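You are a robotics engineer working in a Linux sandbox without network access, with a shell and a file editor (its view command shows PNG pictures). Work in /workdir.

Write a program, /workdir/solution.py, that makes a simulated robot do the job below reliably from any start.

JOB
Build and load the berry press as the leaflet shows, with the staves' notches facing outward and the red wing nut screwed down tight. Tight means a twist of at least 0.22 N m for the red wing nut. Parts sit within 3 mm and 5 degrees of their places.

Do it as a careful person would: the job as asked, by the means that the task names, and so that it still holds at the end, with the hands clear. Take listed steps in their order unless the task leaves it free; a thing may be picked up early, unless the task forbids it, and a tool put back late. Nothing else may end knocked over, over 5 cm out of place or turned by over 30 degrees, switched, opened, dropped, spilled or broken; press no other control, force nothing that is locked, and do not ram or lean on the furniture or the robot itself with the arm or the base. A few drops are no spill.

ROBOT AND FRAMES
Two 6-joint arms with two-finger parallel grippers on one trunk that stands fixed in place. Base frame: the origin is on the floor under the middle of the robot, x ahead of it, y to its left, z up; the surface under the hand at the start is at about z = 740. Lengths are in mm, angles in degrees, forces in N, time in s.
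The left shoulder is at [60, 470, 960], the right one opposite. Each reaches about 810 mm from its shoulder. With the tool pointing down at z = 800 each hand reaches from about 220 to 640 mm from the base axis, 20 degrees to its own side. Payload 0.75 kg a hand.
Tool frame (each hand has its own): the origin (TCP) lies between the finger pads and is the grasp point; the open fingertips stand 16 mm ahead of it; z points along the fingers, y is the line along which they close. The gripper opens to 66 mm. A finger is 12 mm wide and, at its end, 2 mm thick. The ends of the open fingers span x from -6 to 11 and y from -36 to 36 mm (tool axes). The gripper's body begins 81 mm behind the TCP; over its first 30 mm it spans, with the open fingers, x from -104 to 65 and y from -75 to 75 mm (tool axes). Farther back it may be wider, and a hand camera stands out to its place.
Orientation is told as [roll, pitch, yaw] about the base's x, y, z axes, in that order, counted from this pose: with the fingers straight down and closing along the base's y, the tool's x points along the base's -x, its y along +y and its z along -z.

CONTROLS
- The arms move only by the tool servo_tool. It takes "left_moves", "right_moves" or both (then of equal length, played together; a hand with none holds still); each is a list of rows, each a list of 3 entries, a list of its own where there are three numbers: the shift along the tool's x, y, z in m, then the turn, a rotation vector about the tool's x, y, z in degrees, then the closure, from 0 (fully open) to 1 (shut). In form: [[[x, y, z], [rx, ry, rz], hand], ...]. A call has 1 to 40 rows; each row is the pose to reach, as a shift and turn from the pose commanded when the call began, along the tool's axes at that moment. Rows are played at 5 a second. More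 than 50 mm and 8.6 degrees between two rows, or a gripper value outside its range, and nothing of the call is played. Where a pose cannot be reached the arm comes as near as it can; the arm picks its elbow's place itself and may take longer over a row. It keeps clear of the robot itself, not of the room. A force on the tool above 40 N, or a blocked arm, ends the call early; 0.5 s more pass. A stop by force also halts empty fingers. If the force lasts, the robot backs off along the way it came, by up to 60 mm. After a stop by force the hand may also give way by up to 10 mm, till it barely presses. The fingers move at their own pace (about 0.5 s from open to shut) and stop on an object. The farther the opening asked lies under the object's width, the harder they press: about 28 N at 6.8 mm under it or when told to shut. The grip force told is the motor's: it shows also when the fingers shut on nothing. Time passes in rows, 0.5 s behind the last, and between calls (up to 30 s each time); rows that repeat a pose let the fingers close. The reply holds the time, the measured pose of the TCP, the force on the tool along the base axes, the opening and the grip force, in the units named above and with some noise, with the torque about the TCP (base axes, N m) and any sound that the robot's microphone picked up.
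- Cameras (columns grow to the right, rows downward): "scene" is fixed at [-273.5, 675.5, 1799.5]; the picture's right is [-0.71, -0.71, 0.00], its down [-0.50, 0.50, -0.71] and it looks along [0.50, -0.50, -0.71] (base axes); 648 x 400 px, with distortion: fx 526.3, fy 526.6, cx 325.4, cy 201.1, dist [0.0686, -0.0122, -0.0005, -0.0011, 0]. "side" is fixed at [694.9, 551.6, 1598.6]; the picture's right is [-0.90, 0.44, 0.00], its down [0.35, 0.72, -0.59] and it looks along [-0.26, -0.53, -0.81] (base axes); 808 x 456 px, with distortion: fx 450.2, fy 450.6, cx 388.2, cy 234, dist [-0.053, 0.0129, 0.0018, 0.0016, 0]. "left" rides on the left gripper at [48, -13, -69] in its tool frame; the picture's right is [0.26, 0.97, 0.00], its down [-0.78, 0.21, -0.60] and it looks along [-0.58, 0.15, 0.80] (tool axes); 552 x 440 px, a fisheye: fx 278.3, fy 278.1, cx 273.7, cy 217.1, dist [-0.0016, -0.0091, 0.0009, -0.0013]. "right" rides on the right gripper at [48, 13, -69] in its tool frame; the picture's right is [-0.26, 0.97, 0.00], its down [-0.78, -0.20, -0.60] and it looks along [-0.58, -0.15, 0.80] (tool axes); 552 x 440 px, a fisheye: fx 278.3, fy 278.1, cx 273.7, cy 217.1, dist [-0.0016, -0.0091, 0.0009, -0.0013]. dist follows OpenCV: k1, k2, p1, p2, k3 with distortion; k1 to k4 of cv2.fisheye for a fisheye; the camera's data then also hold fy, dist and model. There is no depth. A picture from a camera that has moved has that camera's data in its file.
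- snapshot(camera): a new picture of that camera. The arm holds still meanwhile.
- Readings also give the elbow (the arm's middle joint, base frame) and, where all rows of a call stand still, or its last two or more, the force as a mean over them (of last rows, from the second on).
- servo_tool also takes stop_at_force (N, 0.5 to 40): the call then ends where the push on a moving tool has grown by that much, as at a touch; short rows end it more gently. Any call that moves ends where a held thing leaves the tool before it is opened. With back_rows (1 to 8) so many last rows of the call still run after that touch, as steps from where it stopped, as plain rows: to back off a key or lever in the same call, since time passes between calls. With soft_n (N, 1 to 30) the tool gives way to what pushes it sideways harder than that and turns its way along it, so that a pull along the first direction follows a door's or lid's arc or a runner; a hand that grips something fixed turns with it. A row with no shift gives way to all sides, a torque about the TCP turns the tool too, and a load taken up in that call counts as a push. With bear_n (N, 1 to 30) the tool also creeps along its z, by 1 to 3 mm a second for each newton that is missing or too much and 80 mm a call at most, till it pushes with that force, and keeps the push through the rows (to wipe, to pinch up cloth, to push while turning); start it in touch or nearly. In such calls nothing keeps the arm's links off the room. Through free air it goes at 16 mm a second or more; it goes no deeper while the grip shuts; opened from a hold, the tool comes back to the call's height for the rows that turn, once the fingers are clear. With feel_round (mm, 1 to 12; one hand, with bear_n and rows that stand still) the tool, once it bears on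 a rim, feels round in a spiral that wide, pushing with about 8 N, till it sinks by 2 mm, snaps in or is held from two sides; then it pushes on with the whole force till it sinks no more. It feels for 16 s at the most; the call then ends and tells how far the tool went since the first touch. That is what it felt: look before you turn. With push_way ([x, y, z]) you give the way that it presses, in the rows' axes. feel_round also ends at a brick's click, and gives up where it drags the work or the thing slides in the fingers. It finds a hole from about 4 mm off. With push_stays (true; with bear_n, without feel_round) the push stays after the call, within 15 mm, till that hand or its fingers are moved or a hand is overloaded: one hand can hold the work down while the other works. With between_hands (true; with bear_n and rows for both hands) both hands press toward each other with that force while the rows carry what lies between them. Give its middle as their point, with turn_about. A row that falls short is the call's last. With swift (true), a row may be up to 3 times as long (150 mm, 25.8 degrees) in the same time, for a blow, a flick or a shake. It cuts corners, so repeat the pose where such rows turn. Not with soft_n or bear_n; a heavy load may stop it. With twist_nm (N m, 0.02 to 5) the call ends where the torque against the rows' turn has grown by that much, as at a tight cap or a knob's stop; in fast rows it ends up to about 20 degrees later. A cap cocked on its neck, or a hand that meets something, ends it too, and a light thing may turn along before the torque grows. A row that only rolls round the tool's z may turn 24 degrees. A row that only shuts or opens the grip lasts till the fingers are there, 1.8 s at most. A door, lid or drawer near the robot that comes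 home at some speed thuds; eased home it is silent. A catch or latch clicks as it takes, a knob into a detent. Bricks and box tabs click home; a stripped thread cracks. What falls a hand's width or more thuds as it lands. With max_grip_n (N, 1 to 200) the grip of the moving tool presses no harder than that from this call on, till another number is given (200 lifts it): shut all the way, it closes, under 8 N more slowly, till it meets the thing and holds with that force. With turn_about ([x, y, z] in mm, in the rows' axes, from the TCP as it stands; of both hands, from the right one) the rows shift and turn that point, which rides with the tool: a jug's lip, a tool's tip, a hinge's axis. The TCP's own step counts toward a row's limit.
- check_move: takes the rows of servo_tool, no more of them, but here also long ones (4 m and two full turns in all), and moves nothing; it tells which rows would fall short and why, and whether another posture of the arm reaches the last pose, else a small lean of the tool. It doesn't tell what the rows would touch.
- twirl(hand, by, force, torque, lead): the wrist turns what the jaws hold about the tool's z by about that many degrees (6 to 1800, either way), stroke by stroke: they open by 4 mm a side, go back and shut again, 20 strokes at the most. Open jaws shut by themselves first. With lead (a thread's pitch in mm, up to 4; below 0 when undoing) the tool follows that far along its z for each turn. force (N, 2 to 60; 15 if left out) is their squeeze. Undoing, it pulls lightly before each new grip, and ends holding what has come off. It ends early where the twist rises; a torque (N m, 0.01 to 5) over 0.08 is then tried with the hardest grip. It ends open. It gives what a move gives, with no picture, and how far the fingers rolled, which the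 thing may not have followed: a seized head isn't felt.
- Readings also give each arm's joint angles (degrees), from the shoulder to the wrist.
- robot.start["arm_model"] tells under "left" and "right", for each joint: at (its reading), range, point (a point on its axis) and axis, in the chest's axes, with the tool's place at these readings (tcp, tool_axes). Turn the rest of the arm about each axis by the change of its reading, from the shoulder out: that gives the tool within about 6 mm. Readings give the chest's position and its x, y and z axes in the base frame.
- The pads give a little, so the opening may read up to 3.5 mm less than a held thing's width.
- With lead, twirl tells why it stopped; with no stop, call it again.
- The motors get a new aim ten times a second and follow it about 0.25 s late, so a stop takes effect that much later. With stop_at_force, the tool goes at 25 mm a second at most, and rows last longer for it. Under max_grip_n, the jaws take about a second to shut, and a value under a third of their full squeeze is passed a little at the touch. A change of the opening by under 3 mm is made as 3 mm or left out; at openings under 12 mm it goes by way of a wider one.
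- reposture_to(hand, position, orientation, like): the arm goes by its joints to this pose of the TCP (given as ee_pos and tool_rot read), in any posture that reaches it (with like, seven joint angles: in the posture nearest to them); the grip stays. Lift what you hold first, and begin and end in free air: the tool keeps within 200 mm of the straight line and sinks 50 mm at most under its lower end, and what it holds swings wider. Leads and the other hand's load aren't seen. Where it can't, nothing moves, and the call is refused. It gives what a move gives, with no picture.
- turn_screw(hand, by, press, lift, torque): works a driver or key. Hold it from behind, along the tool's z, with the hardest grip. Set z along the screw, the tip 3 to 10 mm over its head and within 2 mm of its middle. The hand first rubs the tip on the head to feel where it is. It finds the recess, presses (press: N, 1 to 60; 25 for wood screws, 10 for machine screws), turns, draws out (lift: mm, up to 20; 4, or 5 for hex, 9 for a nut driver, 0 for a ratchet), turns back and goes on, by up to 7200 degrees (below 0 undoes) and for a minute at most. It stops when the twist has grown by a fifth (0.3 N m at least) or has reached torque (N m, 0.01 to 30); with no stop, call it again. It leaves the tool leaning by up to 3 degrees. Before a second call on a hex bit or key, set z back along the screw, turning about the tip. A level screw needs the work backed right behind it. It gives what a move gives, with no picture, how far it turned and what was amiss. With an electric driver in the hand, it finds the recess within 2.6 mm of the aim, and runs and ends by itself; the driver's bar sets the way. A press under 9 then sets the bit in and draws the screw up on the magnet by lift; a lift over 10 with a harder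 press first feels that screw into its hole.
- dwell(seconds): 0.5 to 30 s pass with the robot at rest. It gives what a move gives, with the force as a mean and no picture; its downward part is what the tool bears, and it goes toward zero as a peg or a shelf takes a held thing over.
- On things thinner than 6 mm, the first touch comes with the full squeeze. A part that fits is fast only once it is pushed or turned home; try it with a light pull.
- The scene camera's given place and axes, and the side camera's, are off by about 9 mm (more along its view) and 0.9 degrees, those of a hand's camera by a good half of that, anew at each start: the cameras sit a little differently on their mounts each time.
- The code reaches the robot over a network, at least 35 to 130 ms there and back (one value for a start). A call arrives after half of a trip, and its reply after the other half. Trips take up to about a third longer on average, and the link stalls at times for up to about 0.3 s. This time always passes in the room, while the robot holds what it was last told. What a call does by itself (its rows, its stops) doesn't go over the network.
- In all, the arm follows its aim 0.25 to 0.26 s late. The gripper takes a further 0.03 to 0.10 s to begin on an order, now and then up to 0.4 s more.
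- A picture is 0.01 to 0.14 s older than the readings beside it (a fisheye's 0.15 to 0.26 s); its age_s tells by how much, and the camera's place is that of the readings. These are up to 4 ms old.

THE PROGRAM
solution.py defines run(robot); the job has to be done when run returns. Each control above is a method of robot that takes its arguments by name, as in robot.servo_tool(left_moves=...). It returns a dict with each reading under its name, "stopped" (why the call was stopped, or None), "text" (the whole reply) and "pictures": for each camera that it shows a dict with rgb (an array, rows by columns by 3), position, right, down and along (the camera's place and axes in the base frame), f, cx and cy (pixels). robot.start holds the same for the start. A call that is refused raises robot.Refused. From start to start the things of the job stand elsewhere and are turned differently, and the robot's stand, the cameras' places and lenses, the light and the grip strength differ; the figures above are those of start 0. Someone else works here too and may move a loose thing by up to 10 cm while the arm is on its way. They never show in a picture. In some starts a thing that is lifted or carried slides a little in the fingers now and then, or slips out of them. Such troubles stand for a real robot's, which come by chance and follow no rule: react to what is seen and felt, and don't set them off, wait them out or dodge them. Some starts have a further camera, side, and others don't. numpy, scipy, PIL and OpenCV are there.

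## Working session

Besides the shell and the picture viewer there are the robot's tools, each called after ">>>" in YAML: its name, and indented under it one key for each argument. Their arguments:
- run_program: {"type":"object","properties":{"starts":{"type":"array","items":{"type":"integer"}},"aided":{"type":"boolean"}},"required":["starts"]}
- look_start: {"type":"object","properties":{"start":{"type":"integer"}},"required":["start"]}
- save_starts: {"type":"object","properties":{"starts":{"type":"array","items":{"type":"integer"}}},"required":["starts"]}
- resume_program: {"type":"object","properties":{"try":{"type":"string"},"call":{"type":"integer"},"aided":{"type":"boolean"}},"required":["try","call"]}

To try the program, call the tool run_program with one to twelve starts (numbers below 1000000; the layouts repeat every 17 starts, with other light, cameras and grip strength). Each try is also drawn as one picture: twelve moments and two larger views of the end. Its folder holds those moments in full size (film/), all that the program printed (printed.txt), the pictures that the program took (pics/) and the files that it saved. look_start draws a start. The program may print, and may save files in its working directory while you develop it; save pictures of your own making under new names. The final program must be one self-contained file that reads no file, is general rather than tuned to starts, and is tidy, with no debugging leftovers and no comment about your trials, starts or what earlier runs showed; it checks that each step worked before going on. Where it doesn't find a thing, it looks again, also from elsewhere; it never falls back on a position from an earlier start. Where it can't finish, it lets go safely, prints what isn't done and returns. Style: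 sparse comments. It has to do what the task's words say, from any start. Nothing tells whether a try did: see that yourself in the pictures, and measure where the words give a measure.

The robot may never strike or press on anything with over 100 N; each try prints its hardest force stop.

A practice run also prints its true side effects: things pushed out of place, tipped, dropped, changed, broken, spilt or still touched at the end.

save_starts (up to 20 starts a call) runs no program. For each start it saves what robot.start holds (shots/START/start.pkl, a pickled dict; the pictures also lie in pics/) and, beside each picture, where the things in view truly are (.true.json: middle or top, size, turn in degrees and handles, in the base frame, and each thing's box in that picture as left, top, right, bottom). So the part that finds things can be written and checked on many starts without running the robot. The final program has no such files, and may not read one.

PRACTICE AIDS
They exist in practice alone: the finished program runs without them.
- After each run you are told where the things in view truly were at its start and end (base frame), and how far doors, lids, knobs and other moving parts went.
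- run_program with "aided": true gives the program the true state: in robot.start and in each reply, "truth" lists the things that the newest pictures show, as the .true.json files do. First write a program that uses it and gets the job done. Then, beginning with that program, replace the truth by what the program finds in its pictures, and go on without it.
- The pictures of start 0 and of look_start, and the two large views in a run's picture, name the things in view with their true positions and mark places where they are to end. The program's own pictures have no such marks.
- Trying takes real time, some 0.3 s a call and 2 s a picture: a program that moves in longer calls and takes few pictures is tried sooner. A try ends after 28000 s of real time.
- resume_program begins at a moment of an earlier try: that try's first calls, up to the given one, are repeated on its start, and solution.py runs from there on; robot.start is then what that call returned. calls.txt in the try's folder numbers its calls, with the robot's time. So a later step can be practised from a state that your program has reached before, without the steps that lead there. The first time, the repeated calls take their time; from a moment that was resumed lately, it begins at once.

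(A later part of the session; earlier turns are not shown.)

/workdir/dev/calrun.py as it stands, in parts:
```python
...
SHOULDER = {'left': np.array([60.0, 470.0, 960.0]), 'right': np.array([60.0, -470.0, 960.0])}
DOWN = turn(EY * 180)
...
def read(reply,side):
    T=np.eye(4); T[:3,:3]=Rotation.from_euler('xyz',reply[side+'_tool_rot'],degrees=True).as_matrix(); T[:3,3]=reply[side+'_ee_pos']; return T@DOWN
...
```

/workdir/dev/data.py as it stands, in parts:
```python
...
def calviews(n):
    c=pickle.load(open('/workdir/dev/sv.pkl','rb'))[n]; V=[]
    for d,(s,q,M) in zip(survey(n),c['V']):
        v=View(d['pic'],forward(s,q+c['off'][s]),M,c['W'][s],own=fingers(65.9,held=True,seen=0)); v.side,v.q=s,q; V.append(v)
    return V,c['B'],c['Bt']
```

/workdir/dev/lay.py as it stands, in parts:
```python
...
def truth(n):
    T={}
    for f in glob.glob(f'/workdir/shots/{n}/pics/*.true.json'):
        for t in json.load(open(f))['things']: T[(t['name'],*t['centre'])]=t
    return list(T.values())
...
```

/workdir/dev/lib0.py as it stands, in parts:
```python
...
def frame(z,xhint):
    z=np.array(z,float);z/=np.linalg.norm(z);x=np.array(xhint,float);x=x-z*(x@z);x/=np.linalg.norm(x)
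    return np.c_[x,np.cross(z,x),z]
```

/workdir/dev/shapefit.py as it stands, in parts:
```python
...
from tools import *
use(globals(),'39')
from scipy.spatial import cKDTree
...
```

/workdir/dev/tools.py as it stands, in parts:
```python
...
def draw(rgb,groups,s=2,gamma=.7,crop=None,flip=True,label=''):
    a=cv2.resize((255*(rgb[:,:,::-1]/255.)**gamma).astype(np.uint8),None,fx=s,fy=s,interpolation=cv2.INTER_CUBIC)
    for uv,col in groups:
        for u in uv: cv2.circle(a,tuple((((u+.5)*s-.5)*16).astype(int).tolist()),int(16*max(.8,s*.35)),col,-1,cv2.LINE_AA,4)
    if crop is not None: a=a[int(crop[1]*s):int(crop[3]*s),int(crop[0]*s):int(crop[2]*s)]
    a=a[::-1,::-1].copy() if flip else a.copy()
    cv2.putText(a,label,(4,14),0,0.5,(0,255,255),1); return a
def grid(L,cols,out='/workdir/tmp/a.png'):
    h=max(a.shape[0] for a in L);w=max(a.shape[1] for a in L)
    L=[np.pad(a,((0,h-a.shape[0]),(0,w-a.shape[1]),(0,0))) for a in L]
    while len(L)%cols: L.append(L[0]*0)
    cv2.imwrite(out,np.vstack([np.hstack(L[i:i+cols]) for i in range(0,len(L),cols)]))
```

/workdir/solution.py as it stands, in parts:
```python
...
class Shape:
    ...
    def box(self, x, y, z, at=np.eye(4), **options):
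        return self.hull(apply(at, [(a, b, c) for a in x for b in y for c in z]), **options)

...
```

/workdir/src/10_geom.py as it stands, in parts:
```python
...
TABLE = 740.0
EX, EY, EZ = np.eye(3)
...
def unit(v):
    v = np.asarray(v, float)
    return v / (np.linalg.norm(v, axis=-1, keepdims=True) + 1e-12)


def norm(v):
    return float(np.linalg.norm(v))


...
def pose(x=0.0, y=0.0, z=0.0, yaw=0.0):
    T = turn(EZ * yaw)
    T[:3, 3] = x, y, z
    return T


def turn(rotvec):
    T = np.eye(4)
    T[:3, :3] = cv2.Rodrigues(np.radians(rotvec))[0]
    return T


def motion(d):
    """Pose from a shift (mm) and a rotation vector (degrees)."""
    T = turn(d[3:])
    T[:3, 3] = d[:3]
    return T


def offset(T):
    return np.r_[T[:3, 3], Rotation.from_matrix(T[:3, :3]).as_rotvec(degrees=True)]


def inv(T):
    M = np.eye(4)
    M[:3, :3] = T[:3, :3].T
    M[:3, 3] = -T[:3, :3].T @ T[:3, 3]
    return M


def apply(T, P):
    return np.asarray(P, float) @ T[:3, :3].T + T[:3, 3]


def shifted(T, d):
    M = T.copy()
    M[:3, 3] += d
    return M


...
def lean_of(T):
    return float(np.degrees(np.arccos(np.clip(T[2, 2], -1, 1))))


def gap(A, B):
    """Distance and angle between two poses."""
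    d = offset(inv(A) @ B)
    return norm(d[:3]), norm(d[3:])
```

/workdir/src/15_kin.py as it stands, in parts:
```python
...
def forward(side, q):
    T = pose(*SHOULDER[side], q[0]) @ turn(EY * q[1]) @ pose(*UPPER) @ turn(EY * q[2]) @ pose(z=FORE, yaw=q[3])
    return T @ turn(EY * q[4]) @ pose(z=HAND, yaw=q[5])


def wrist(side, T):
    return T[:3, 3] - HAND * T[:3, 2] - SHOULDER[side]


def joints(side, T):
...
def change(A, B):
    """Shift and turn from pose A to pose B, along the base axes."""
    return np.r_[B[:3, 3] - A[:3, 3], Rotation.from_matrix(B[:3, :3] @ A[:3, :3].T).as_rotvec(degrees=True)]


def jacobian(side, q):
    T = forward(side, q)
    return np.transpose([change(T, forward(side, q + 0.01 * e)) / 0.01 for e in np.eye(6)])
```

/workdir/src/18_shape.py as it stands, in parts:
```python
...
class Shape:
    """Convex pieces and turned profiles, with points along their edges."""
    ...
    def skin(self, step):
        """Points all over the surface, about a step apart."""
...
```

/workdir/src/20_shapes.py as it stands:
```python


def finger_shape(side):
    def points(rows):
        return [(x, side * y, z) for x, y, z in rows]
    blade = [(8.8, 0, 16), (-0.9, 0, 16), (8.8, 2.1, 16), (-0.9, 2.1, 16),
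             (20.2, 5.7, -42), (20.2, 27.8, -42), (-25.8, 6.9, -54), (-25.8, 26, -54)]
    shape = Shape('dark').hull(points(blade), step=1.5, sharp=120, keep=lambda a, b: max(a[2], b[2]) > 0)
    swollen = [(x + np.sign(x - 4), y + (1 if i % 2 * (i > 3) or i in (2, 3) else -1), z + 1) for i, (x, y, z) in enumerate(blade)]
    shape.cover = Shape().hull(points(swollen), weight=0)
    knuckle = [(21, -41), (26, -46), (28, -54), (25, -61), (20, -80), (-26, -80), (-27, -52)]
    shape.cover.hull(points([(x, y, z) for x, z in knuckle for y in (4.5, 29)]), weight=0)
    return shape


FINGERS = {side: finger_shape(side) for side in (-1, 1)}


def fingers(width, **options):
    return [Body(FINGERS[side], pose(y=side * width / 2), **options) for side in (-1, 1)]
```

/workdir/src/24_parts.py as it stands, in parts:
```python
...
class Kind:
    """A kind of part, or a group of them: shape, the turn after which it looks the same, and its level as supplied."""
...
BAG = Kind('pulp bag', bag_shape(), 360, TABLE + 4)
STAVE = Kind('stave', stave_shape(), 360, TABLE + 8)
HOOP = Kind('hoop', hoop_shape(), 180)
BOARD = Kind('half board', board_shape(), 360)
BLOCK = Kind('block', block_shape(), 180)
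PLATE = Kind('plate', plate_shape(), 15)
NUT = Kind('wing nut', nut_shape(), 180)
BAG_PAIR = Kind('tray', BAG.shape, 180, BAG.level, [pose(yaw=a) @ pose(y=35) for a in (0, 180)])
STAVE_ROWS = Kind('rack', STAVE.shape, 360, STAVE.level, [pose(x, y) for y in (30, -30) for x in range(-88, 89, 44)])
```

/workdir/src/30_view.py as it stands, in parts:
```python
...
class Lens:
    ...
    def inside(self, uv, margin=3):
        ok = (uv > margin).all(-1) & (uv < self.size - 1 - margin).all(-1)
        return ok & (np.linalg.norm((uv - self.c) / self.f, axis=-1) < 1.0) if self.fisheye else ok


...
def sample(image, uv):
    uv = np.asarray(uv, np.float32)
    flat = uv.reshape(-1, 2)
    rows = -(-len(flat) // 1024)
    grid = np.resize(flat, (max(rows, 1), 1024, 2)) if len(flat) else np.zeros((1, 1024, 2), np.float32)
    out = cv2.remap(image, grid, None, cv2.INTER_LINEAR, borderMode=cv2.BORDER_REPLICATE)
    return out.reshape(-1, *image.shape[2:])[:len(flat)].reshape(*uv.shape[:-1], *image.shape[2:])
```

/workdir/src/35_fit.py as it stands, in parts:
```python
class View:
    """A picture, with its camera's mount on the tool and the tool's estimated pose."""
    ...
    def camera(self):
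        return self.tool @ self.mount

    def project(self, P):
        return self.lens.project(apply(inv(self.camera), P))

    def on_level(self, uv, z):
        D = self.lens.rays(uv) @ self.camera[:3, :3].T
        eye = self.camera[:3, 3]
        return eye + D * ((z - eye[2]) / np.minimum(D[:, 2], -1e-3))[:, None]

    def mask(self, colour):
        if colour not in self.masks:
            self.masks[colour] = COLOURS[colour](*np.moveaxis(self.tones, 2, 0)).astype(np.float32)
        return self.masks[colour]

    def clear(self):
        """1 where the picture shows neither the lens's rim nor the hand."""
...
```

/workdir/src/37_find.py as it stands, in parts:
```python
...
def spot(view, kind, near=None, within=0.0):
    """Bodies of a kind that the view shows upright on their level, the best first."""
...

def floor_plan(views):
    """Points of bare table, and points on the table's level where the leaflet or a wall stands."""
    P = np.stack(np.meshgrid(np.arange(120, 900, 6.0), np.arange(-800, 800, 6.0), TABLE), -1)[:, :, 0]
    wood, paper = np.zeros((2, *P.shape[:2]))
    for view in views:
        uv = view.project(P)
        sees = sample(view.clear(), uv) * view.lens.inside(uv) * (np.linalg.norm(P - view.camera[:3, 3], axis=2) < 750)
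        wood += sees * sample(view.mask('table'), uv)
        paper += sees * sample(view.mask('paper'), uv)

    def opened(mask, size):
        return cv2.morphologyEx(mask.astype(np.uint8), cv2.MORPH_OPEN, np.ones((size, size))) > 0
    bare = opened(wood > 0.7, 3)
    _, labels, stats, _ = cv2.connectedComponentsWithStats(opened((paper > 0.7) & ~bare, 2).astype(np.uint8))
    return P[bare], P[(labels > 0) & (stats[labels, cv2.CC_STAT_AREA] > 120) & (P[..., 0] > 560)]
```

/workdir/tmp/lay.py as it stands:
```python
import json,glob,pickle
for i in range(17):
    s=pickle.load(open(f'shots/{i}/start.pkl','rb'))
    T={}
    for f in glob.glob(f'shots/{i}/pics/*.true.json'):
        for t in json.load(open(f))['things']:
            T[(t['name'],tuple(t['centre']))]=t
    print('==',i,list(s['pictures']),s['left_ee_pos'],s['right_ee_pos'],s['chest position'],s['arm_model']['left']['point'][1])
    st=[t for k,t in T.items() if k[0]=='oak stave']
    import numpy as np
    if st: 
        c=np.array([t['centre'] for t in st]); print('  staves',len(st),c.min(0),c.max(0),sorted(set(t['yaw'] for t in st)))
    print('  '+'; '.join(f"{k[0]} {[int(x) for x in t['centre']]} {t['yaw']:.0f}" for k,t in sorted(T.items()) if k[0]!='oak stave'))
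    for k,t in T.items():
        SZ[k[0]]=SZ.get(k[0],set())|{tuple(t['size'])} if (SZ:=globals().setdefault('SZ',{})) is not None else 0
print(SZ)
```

View /workdir/tmp/a.png

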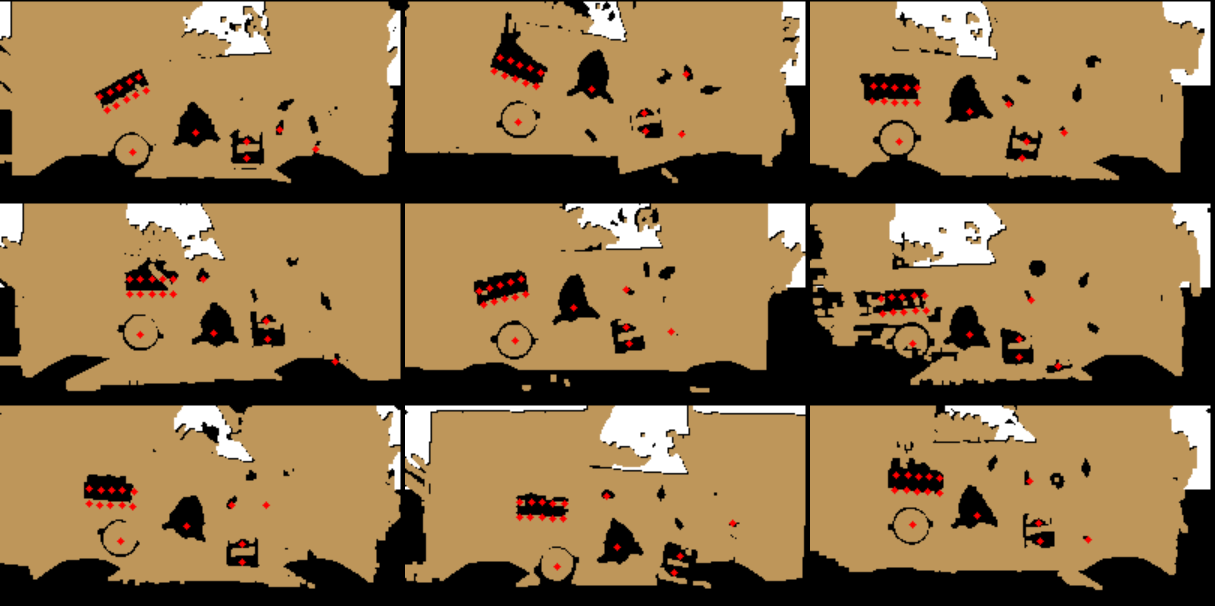

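```bash
cd /workdir && python3 - <<'E'
s=open('src/37_find.py').read()
i=s.index('def floor_plan')
s=s[:i]+'''def floor_plan(views):
    """How near the table's front edge lies, and points of the table where the leaflet or a wall stands."""
    P = np.stack(np.meshgrid(np.arange(120, 900, 6.0), np.arange(-800, 800, 6.0), TABLE), -1)[:, :, 0]
    wood, paper = np.zeros((2, *P.shape[:2]))
    for view in views:
        uv = view.project(P)
        sees = sample(view.clear(), uv) * view.lens.inside(uv) * (np.linalg.norm(P - view.camera[:3, 3], axis=2) < 750)
        wood += sees * sample(view.mask('table'), uv)
        paper += sees * sample(view.mask('paper'), uv)
    bare = cv2.morphologyEx((wood > 0.7).astype(np.uint8), cv2.MORPH_OPEN, np.ones((5, 5)))
    front = np.median(P[0, bare.argmax(1), 0][np.abs(P[:, 0, 1]) < 250]) + 20
    _, labels, stats, _ = cv2.connectedComponentsWithStats(((paper > np.maximum(wood, 0.7)) & (P[..., 0] > 560)).astype(np.uint8))
    walls = ((labels > 0) & (stats[labels, cv2.CC_STAT_AREA] > 300)).astype(np.uint8)
    return front, P[cv2.morphologyEx(walls, cv2.MORPH_CLOSE, np.ones((9, 9))) > 0]
'''
open('src/37_find.py','w').write(s)
E
cd dev && cat > d2.py <<'E'
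from data import *
G=[]
for n in range(9):
    V,B,Bt=calviews(n); front,wall=floor_plan(V); a=np.zeros((135,270,3),np.uint8); a[:int((900-front)/6)]=(90,150,190)
    for P,c in((wall,(255,255,255)),): a[((900-P[:,0])/6).astype(int),((800-P[:,1])/6).astype(int)]=c
    for t in truth(n): cv2.circle(a,(int((800-t['centre'][1])/6),int((900-t['centre'][0])/6)),int(max(t['size'][:2])/12*(.8 if 'hoop' in t['name'] or 'base' in t['name'] else 1)),(0,0,255),1)
    G.append(a)
grid(G,3)
E
python3 d2.py; python3 crops.py 2>/dev/null; cat crops.py
```

```text
import sys,cv2,numpy as np
# crops.py cols scale gamma file:x0,y0,x1,y1 ... (coords in flipped picture)
from tools import grid
L=[]
for s in sys.argv[4:]:
    f,c=s.split(':'); x0,y0,x1,y1=map(int,c.split(',')); a=cv2.imread(f)
    if 'left' in f or 'right' in f: a=a[::-1,::-1]
    a=(255*(a[y0:y1,x0:x1]/255.)**float(sys.argv[3])).astype(np.uint8)
    L.append(cv2.resize(a,None,fx=float(sys.argv[2]),fy=float(sys.argv[2]),interpolation=cv2.INTER_CUBIC))
grid(L,int(sys.argv[1]))
```

View /workdir/tmp/a.png

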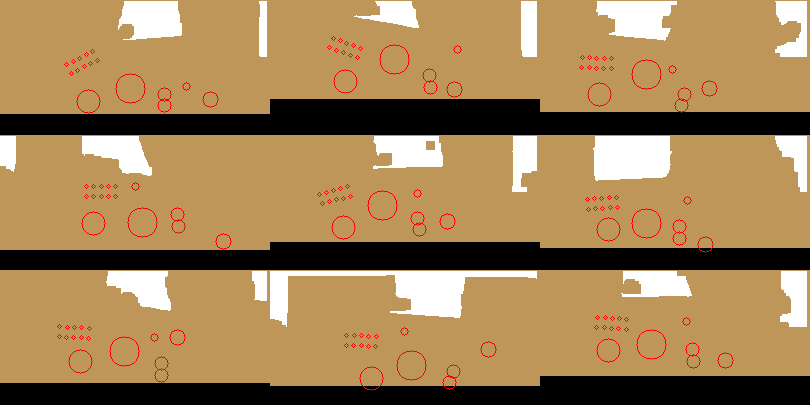

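```bash
cd /workdir && cat >> src/20_shapes.py <<'E'


def hand_points():
    body = Shape().box((-22, 22), (-76, 76), (-112, -80), weight=0).box((-104, -20), (-32, 32), (-125, -80), weight=0)
    body.box((28, 70), (-36, 36), (-110, -56), weight=0).box((-35, 35), (-40, 40), (-235, -110), weight=0)
    return body.skin(9)


BODY_POINTS = hand_points()


def hand_cloud(width):
    """Points on the fingers and the gripper's body, in the tool's frame."""
    clouds = [BODY_POINTS]
    for side, finger in FINGERS.items():
        tip, rest = finger.skin(2), finger.cover.skin(5)
        clouds.append(np.vstack([tip[tip[:, 2] > -20], rest[rest[:, 2] <= -20]]) + EY * side * width / 2)
    return np.vstack(clouds)
E
cat > src/40_arm.py <<'E'


# ---------------------------------------------------------------- arms

OPEN = 66.0
SAG = np.array([0, 1.05, 0.55, 0, 0, 0])
FRICTION = np.array([0.15, 0.8, 0.5, 0.18, 0.25, 0.2])
MOUNTS = {'left': motion(np.array([47.7, -12.55, -69.1, -31.169, -23.951, 72.437])),
          'right': motion(np.array([47.4, 12.55, -69.85, -25.687, -33.353, 100.797]))}
FAST, CARRY, SLOW, CREEP = (46, 8.2), (34, 7), (12, 4), (4, 2)


class Slipped(Exception):
    """A move was cut short, or a part left the fingers."""


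class Arm:
    """One arm. Poses are true ones: the joints' offsets, sag and friction are allowed for here."""

    def __init__(self, robot, side):
        self.robot, self.side = robot, side
        self.mount, self.white = MOUNTS[side], np.zeros(3)
        self.offset = self.bias = self.way = np.zeros(6)
        self.sag, self.closure, self.command, self.synced = SAG, 0.0, None, False
        self.held = self.grip = None
        self.note(robot.start)
        self.command = self.q

    def note(self, reply):
        T = np.eye(4)
        T[:3, :3] = Rotation.from_euler('xyz', reply[self.side + '_tool_rot'], degrees=True).as_matrix()
        T[:3, 3] = reply[self.side + '_ee_pos']
        self.reply, self.q = reply, joints(self.side, T @ DOWN)
        self.width, self.squeeze = reply[self.side + '_gripper_width'], reply[self.side + '_grasp_force']

    @property
    def tool(self):
        return forward(self.side, self.q + self.offset)

    def sync(self):
        """Makes the commanded pose a known one."""
        T = forward(self.side, self.q - SAG) @ DOWN
        try:
            self.note(self.robot.reposture_to(hand=self.side, position=T[:3, 3].tolist(),
                                              orientation=Rotation.from_matrix(T[:3, :3]).as_euler('xyz', degrees=True).tolist()))
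        except self.robot.Refused:
            return
        self.command, self.synced = joints(self.side, T @ DOWN), True

    def send(self, commands, closures=None, **options):
        """Plays joint commands as rows, in as few calls as may be."""
        closures = [self.closure] * len(commands) if closures is None else closures
        while len(commands):
            start, rows, turned = inv(forward(self.side, self.command)), [], 0.0
            for k, q in enumerate(commands[:40]):
                turned += gap(forward(self.side, commands[k - 1] if k else self.command), forward(self.side, q))[1]
                if turned > 176:
                    break
                d = offset(start @ forward(self.side, q))
                rows.append([(d[:3] / 1000).tolist(), d[3:].tolist(), float(closures[k])])
            n = len(rows)
            self.note(self.robot.servo_tool(**{self.side + '_moves': rows}, **options))
            self.command, self.closure, commands, closures = commands[n - 1], closures[n - 1], commands[n:], closures[n:]
            if self.reply['stopped']:
                log('STOPPED', self.reply['stopped'], self.reply['text'][:300])  #D
                self.command, self.synced = self.q - SAG, False
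                raise Slipped(self.reply['stopped'])

    def rows(self, path, pace):
        """Commands, a row apart, along a path of true joint angles; friction is led by its width."""
        q, line = self.q, [self.command]
        for goal in np.asarray(path) - self.offset:
            self.way = np.where(np.abs(goal - q) > 0.04, np.sign(goal - q), self.way)
            q = np.where(np.abs(goal - q) > 0.04, goal, q)
            end = q - self.sag + FRICTION * self.way
            line.extend(np.linspace(line[-1], end, int(np.abs(end - line[-1]).max() / 3) + 2)[1:])
        poses = [forward(self.side, q) for q in line]
        length = np.cumsum([0] + [max(np.divide(gap(a, b), pace)) + 1e-6 for a, b in zip(poses, poses[1:])])
        marks = np.linspace(0, length[-1], int(length[-1]) + 2)[1:]
        return list(np.transpose([np.interp(marks, length, column) for column in np.transpose(line)]))

    def follow(self, path, pace=SLOW, rest=2, **options):
        rows = self.rows(path, pace)
        self.send(rows + rows[-1:] * rest, **options)
        self.sag = np.clip(self.q - self.command + FRICTION * self.way, SAG - 0.6, SAG + 0.6)

    def line(self, goal, start=None):
        """Joint angles along a straight move of the tool."""
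        start = self.tool if start is None else start
        d = change(start, goal)
        steps = np.linspace(0, 1, int(norm(d[:3]) / 12) + 2)[1:]
        return [joints(self.side, shifted(pose(*start[:3, 3]) @ turn(d[3:] * s) @ pose(*-start[:3, 3]) @ start, d[:3] * s))
                for s in steps]

    def move(self, goal, pace=SLOW, **options):
        self.follow(self.line(goal), pace, **options)

    def miss(self, goal, point):
        return np.r_[apply(goal, point) - apply(self.tool, point), change(self.tool, goal)[3:]]

    def settle(self, goal, point=np.zeros(3), within=0.5):
        """Brings a point that rides with the tool to its place; the wrist, with least friction, does the last bit."""
        for _ in range(3):
            d = self.miss(goal, point)
            if norm(d[:2]) < 3.5 and abs(d[2]) < 2 and norm(d[3:5]) < 1.2:
                break
            self.move(goal)
        for _ in range(4):
            d = self.miss(goal, point)
            if norm(d[:2]) < within and abs(d[5]) < 0.8:
                break
            J = jacobian(self.side, self.q + self.offset)
            J[:3] += np.cross(np.radians(J[3:].T), self.tool[:3, :3] @ point).T
            weight = np.array([3, 3, 0.2, 0.3, 0.3, 1])
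            dq = np.linalg.lstsq(J[:, 3:] * weight[:, None], d * weight, rcond=None)[0]
            self.follow([self.q + self.offset + np.r_[0, 0, 0, np.clip(dq, -2, 2)]], rest=1)
        log('settled', self.miss(goal, point))  #D

    def open(self, width=OPEN):
        self.held = None
        self.send([self.command] * 3, [1 - min(width, OPEN) / OPEN] * 3, max_grip_n=200)

    def close(self, force):
        self.send([self.command] * 4, [1.0] * 4, max_grip_n=force)

    def picture(self):
        return self.robot.snapshot(camera=self.side)['pictures'][self.side]

    def view(self, pic=None, q=None, width=None):
        q = self.q if q is None else q
        view = View(pic or self.picture(), forward(self.side, q + self.offset), self.mount, self.white,
                    fingers(width or self.width, held=True, seen=0))
        view.side, view.q = self.side, q
        return view

    def adopt(self, view):
        """Takes the tool pose that a fit has found."""
        self.offset = joints(self.side, view.tool) - view.q

    def tune_camera(self, shots):
        """The table's colour, and the camera's place as the open fingers show it."""
        grid = np.mgrid[60:500:6, 20:200:6].reshape(2, -1).T
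        samples = []
        for pic, q in shots:
            view = self.view(pic, q)
            P = view.on_level(grid, TABLE)
            u, v = grid[view.lens.inside(grid) & (P[:, 0] > 300) & (P[:, 0] < 620) & (np.abs(P[:, 1]) < 560)].T
            samples.append(np.log(pic['rgb'][v, u] + 10.0))
        self.white = np.median(np.vstack(samples), 0)
        mean = dict(shots[0][0], rgb=np.mean([pic['rgb'] for pic, _ in shots], 0))
        fits = []
        for depth in (0, -6, 6):
            view, pair = View(mean, np.eye(4), MOUNTS[self.side] @ pose(z=depth), self.white), fingers(self.width)
            fit(view, pair, (4, 4, 4, 0.35, 0.35, 0.35), reach=36)
            fits.append((min(finger.score for finger in pair), view.camera))
        self.mount = max(fits, key=lambda f: f[0])[1]
        log(self.side, 'mount', change(MOUNTS[self.side], self.mount), [round(f[0], 2) for f in fits])  #D
E
cat > src/45_plan.py <<'E'


# ---------------------------------------------------------------- planning

class Grasp:
    """The tool's pose on a part, with the fingertip pads at a point of it."""

    def __init__(self, point, yaw, tilt, width, slack=12.0, cost=0.0, pad=(4, 0, 8)):
        self.T = pose(*point, yaw) @ turn(EY * tilt) @ DOWN @ pose(*np.negative(pad))
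        self.width, self.opening, self.cost = width, min(width + slack, OPEN), cost


TILTS = (0, 12, -12, 24, -24, 35, -35, 45, -45)
GRASPS = {
    STAVE: [Grasp((0, -2.8, 88), yaw, tilt, 8.4, 10) for yaw in (0, 180) for tilt in TILTS]
    + [Grasp((0, y, z), yaw, tilt, 28, 7, 1.0) for y, z in ((-2, 88), (0, 83)) for yaw in (90, 270) for tilt in TILTS],
    BAG: [Grasp((x, -0.5, 44), yaw, tilt, 36 - x * x / 200, 10, abs(x) / 12)
          for x in (0, 17, -17, 23, -23) for yaw in (0, 180) for tilt in TILTS],
    HOOP: [Grasp((83, 0, 11.5), yaw, tilt * side, 20.4, 14) for yaw, side in ((0, 1), (180, -1)) for tilt in (0, 10, 20, 30, 40)],
    BOARD: [Grasp((0, 1.5, 27), yaw, tilt, 15, 14) for yaw in range(0, 360, 30) for tilt in TILTS],
    BLOCK: [Grasp((0, 0, 26), 0, tilt, 56) for tilt in TILTS]
    + [Grasp((0, y, 26), 90, tilt, 24, 9, abs(y) / 20) for y in (0, 14, -14) for tilt in TILTS],
    PLATE: [Grasp((0, 0, 16), 0, tilt, 31.6, 16) for tilt in TILTS],
    NUT: [Grasp((0, 0, 15), 0, tilt, 33.2, 16, pad=(0, 0, 8)) for tilt in TILTS],
}
CLOUDS = {width: hand_cloud(width) for width in {OPEN} | {g.opening for grasps in GRASPS.values() for g in grasps}}
BACK = 45.0


class Thing:
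    def __init__(self, kind, T):
        self.kind, self.T, self.seat = kind, T, None

    def points(self):
        return apply(self.T, self.kind.shape.skin(1.5))


class Relief:
    """The heights of all that stands on the table, widened by several margins."""

    CELL, CORNER, SIZE = 1.5, np.array([60.0, -900.0]), (600, 1200)
    MARGINS = (1.5, 3, 4.5, 7.5, 12, 18)

    def __init__(self, points):
        heights = np.full(self.SIZE, TABLE - 20, np.float32)
        np.maximum.at(heights, self.cells(points), points[:, 2])
        discs = [cv2.getStructuringElement(cv2.MORPH_ELLIPSE, (int(2 * m / self.CELL) + 1,) * 2) for m in self.MARGINS]
        self.levels = [cv2.dilate(heights, disc) + m / 2 for m, disc in zip(self.MARGINS, discs)]

    def cells(self, P):
        return tuple(np.clip((P[:, :2] - self.CORNER) / self.CELL, 0, np.subtract(self.SIZE, 1)).astype(int).T)

    def room(self, P):
        """The widest margin that all the points keep."""
        cells, room = self.cells(P), 0.0
        for margin, level in zip(self.MARGINS, self.levels):
            if (P[:, 2] <= level[cells]).any():
                break
            room = margin
        return room


def forearm(side, q):
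    """Points along the underside of the forearm."""
    T = pose(*SHOULDER[side], q[0]) @ turn(EY * q[1]) @ pose(*UPPER) @ turn(EY * q[2])
    return apply(T, [(20, y, z) for y in (-20, 0, 20) for z in range(100, 320, 20)]) - 15 * EZ


def reachable(side, T):
    w = wrist(side, T)
    if norm(w) > REACH or norm(w[:2]) < 170 or w[0] < 70:
        return False
    q = joints(side, T)
    return abs(q[3]) < 80 and 15 < q[4] < 120 and abs(q[5]) < 166


def lean_to_reach(side, T, point):
    """The pose, tipped toward the shoulder about a point of the tool as far as the arm's length needs."""
    pivot, axis = pose(*apply(T, point)), unit(np.cross(wrist(side, T), EZ))
    for angle in np.arange(0, 40, 0.5):
        leaned = pivot @ turn(axis * angle) @ inv(pivot) @ T
        if norm(wrist(side, leaned)) <= REACH:
            break
    return leaned


def rate(side, T, opening, relief, rise):
    """What it costs to have the fingers open at a pose, come there from behind and rise from there; inf if it can't be."""
    lean = lean_of(T @ DOWN)
    if lean > 50 or norm(wrist(side, shifted(T, rise * EZ))) > REACH or not reachable(side, T):
        return np.inf
    P, q = apply(T, CLOUDS[opening]), joints(side, T)
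    if P[:, 2].min() < TABLE + 2 or P[:len(BODY_POINTS), 2].min() < TABLE + 12 or relief.room(forearm(side, q)) < 18:
        return np.inf
    room = relief.room(P)
    for back in (15, 30, BACK) if room and lean > 1 else ():
        room = min(room, relief.room(P - back * T[:3, 2]))
    if not room:
        return np.inf
    return 9 / room + (lean / 30) ** 2 + max(0, norm(wrist(side, T)) - 570) / 20 + (q[5] / 200) ** 2 + max(0, 30 - q[4]) / 10


def station(side, kind, T, grasp, relief, rise, period=None):
    """The best way to hold a part at a pose, among those that its symmetry allows: cost and the part's pose."""
    poses = [T @ pose(yaw=a) for a in range(0, 360, period or kind.period)]
    return min(((rate(side, P @ grasp.T, grasp.opening, relief, rise), P) for P in poses), key=lambda option: option[0])


def route(side, start, goal, cloud, point, relief):
    """Joint angles from one tool pose up, over all that is in the way and down to another."""
    def raised(T, level):
        for _ in range(3):
            T = lean_to_reach(side, shifted(T, EZ * max(0, level - apply(T, cloud)[:, 2].min())), point)
        return T

    def column(T, level):
        low = apply(T, cloud)[:, 2].min()
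        return [T] + [raised(T, z) for z in np.arange(level, low, -12)[::-1]]

    def across(stops, level):
        Q = [joints(side, T) for T in stops]
        Q = np.vstack([np.linspace(a, b, int(np.abs((b - a) * [3, 3, 3, 1, 1, 0.5]).max() / 6) + 2) for a, b in zip(Q, Q[1:])])
        return [raised(forward(side, q), level) for q in Q]

    for near in (None, 340):
        for level in (800, 830, 860, 885, 910, 940, 975, 1000):
            up, down = column(start, level), column(goal, level)[::-1]
            stops = [up[-1], down[0]]
            if near:
                pulled = [shifted(T, unit(wrist(side, T) * [1, 1, 0]) * min(0, near - norm(wrist(side, T)[:2]))) for T in stops]
                stops[1:1] = pulled
            over = across(stops, level)
            if all(relief.room(np.vstack([apply(T, cloud), forearm(side, joints(side, T))])) >= 12 for T in over):
                return [joints(side, T) for T in up + over + down]
    log('NO FREE ROUTE')  #D
    return [joints(side, T) for T in up + over + down]
E
python3 - <<'E'
s=open('/workdir/src/24_parts.py').read()
s+='''RACK = Kind('rack', Shape().box((-120, 120), (-50, 50), (-8, 11), weight=0), 180)
TRAY = Kind('tray', Shape().box((-72, 72), (-80, 80), (-4, 12), weight=0), 180)
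'''
open('/workdir/src/24_parts.py','w').write(s)
E
cd dev && cat > d3.py <<'E'
from data import *
G=[]
for n,K,F,ii in((1,BAG_PAIR,TRAY,(8,3)),(1,STAVE_ROWS,RACK,(4,5)),(0,STAVE_ROWS,RACK,(4,))):
    V,B,Bt=calviews(n)
    for i in ii:
        v=V[i]; b=spot(v,K)[0]; c=F.shape.corners[0]; P=F.shape.skin(3); P=P[((abs(P-c.min(0))<1)|(abs(P-c.max(0))<1)).sum(1)>1]
        uv=v.project(apply(b.T,P)); lo=np.maximum(uv.min(0)-25,0); hi=uv.max(0)+25
        G.append(draw(v.rgb,[(uv,(0,0,255))],s=2,crop=(*lo,*hi)))
grid(G,3)
E
sed -i "s/use(globals(),'39')/use(globals(),'45')/" shapefit.py; python3 d3.py
```

```text
Traceback (most recent call last):
  File "/workdir/dev/d3.py", line 6, in <module>
    v=V[i]; b=spot(v,K)[0]; c=F.shape.corners[0]; P=F.shape.skin(3); P=P[((abs(P-c.min(0))<1)|(abs(P-c.max(0))<1)).sum(1)>1]
              ~~~~~~~~~^^^
IndexError: list index out of range
```

View /workdir/tmp/a.png

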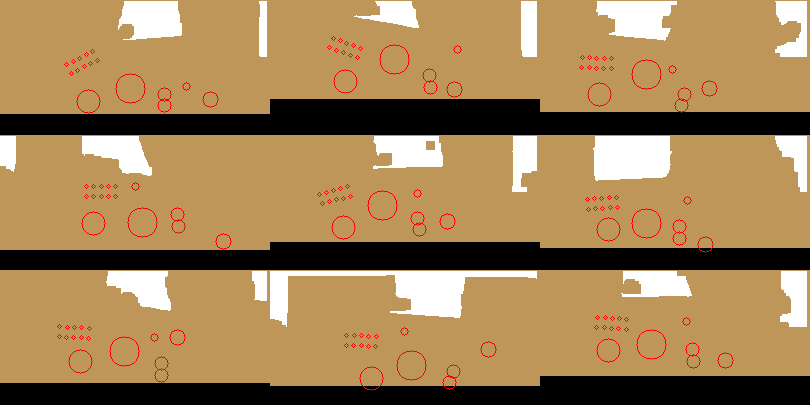

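```bash
cd /workdir/dev && sed -i 's/v=V\[i\]; b=spot(v,K)\[0\];/v=V[i]; b=spot(v,K)\n        if not b: print("none",n,i); continue\n        b=b[0];/' d3.py && rm ../tmp/a.png; python3 d3.py
```

```text
none 0 4
```

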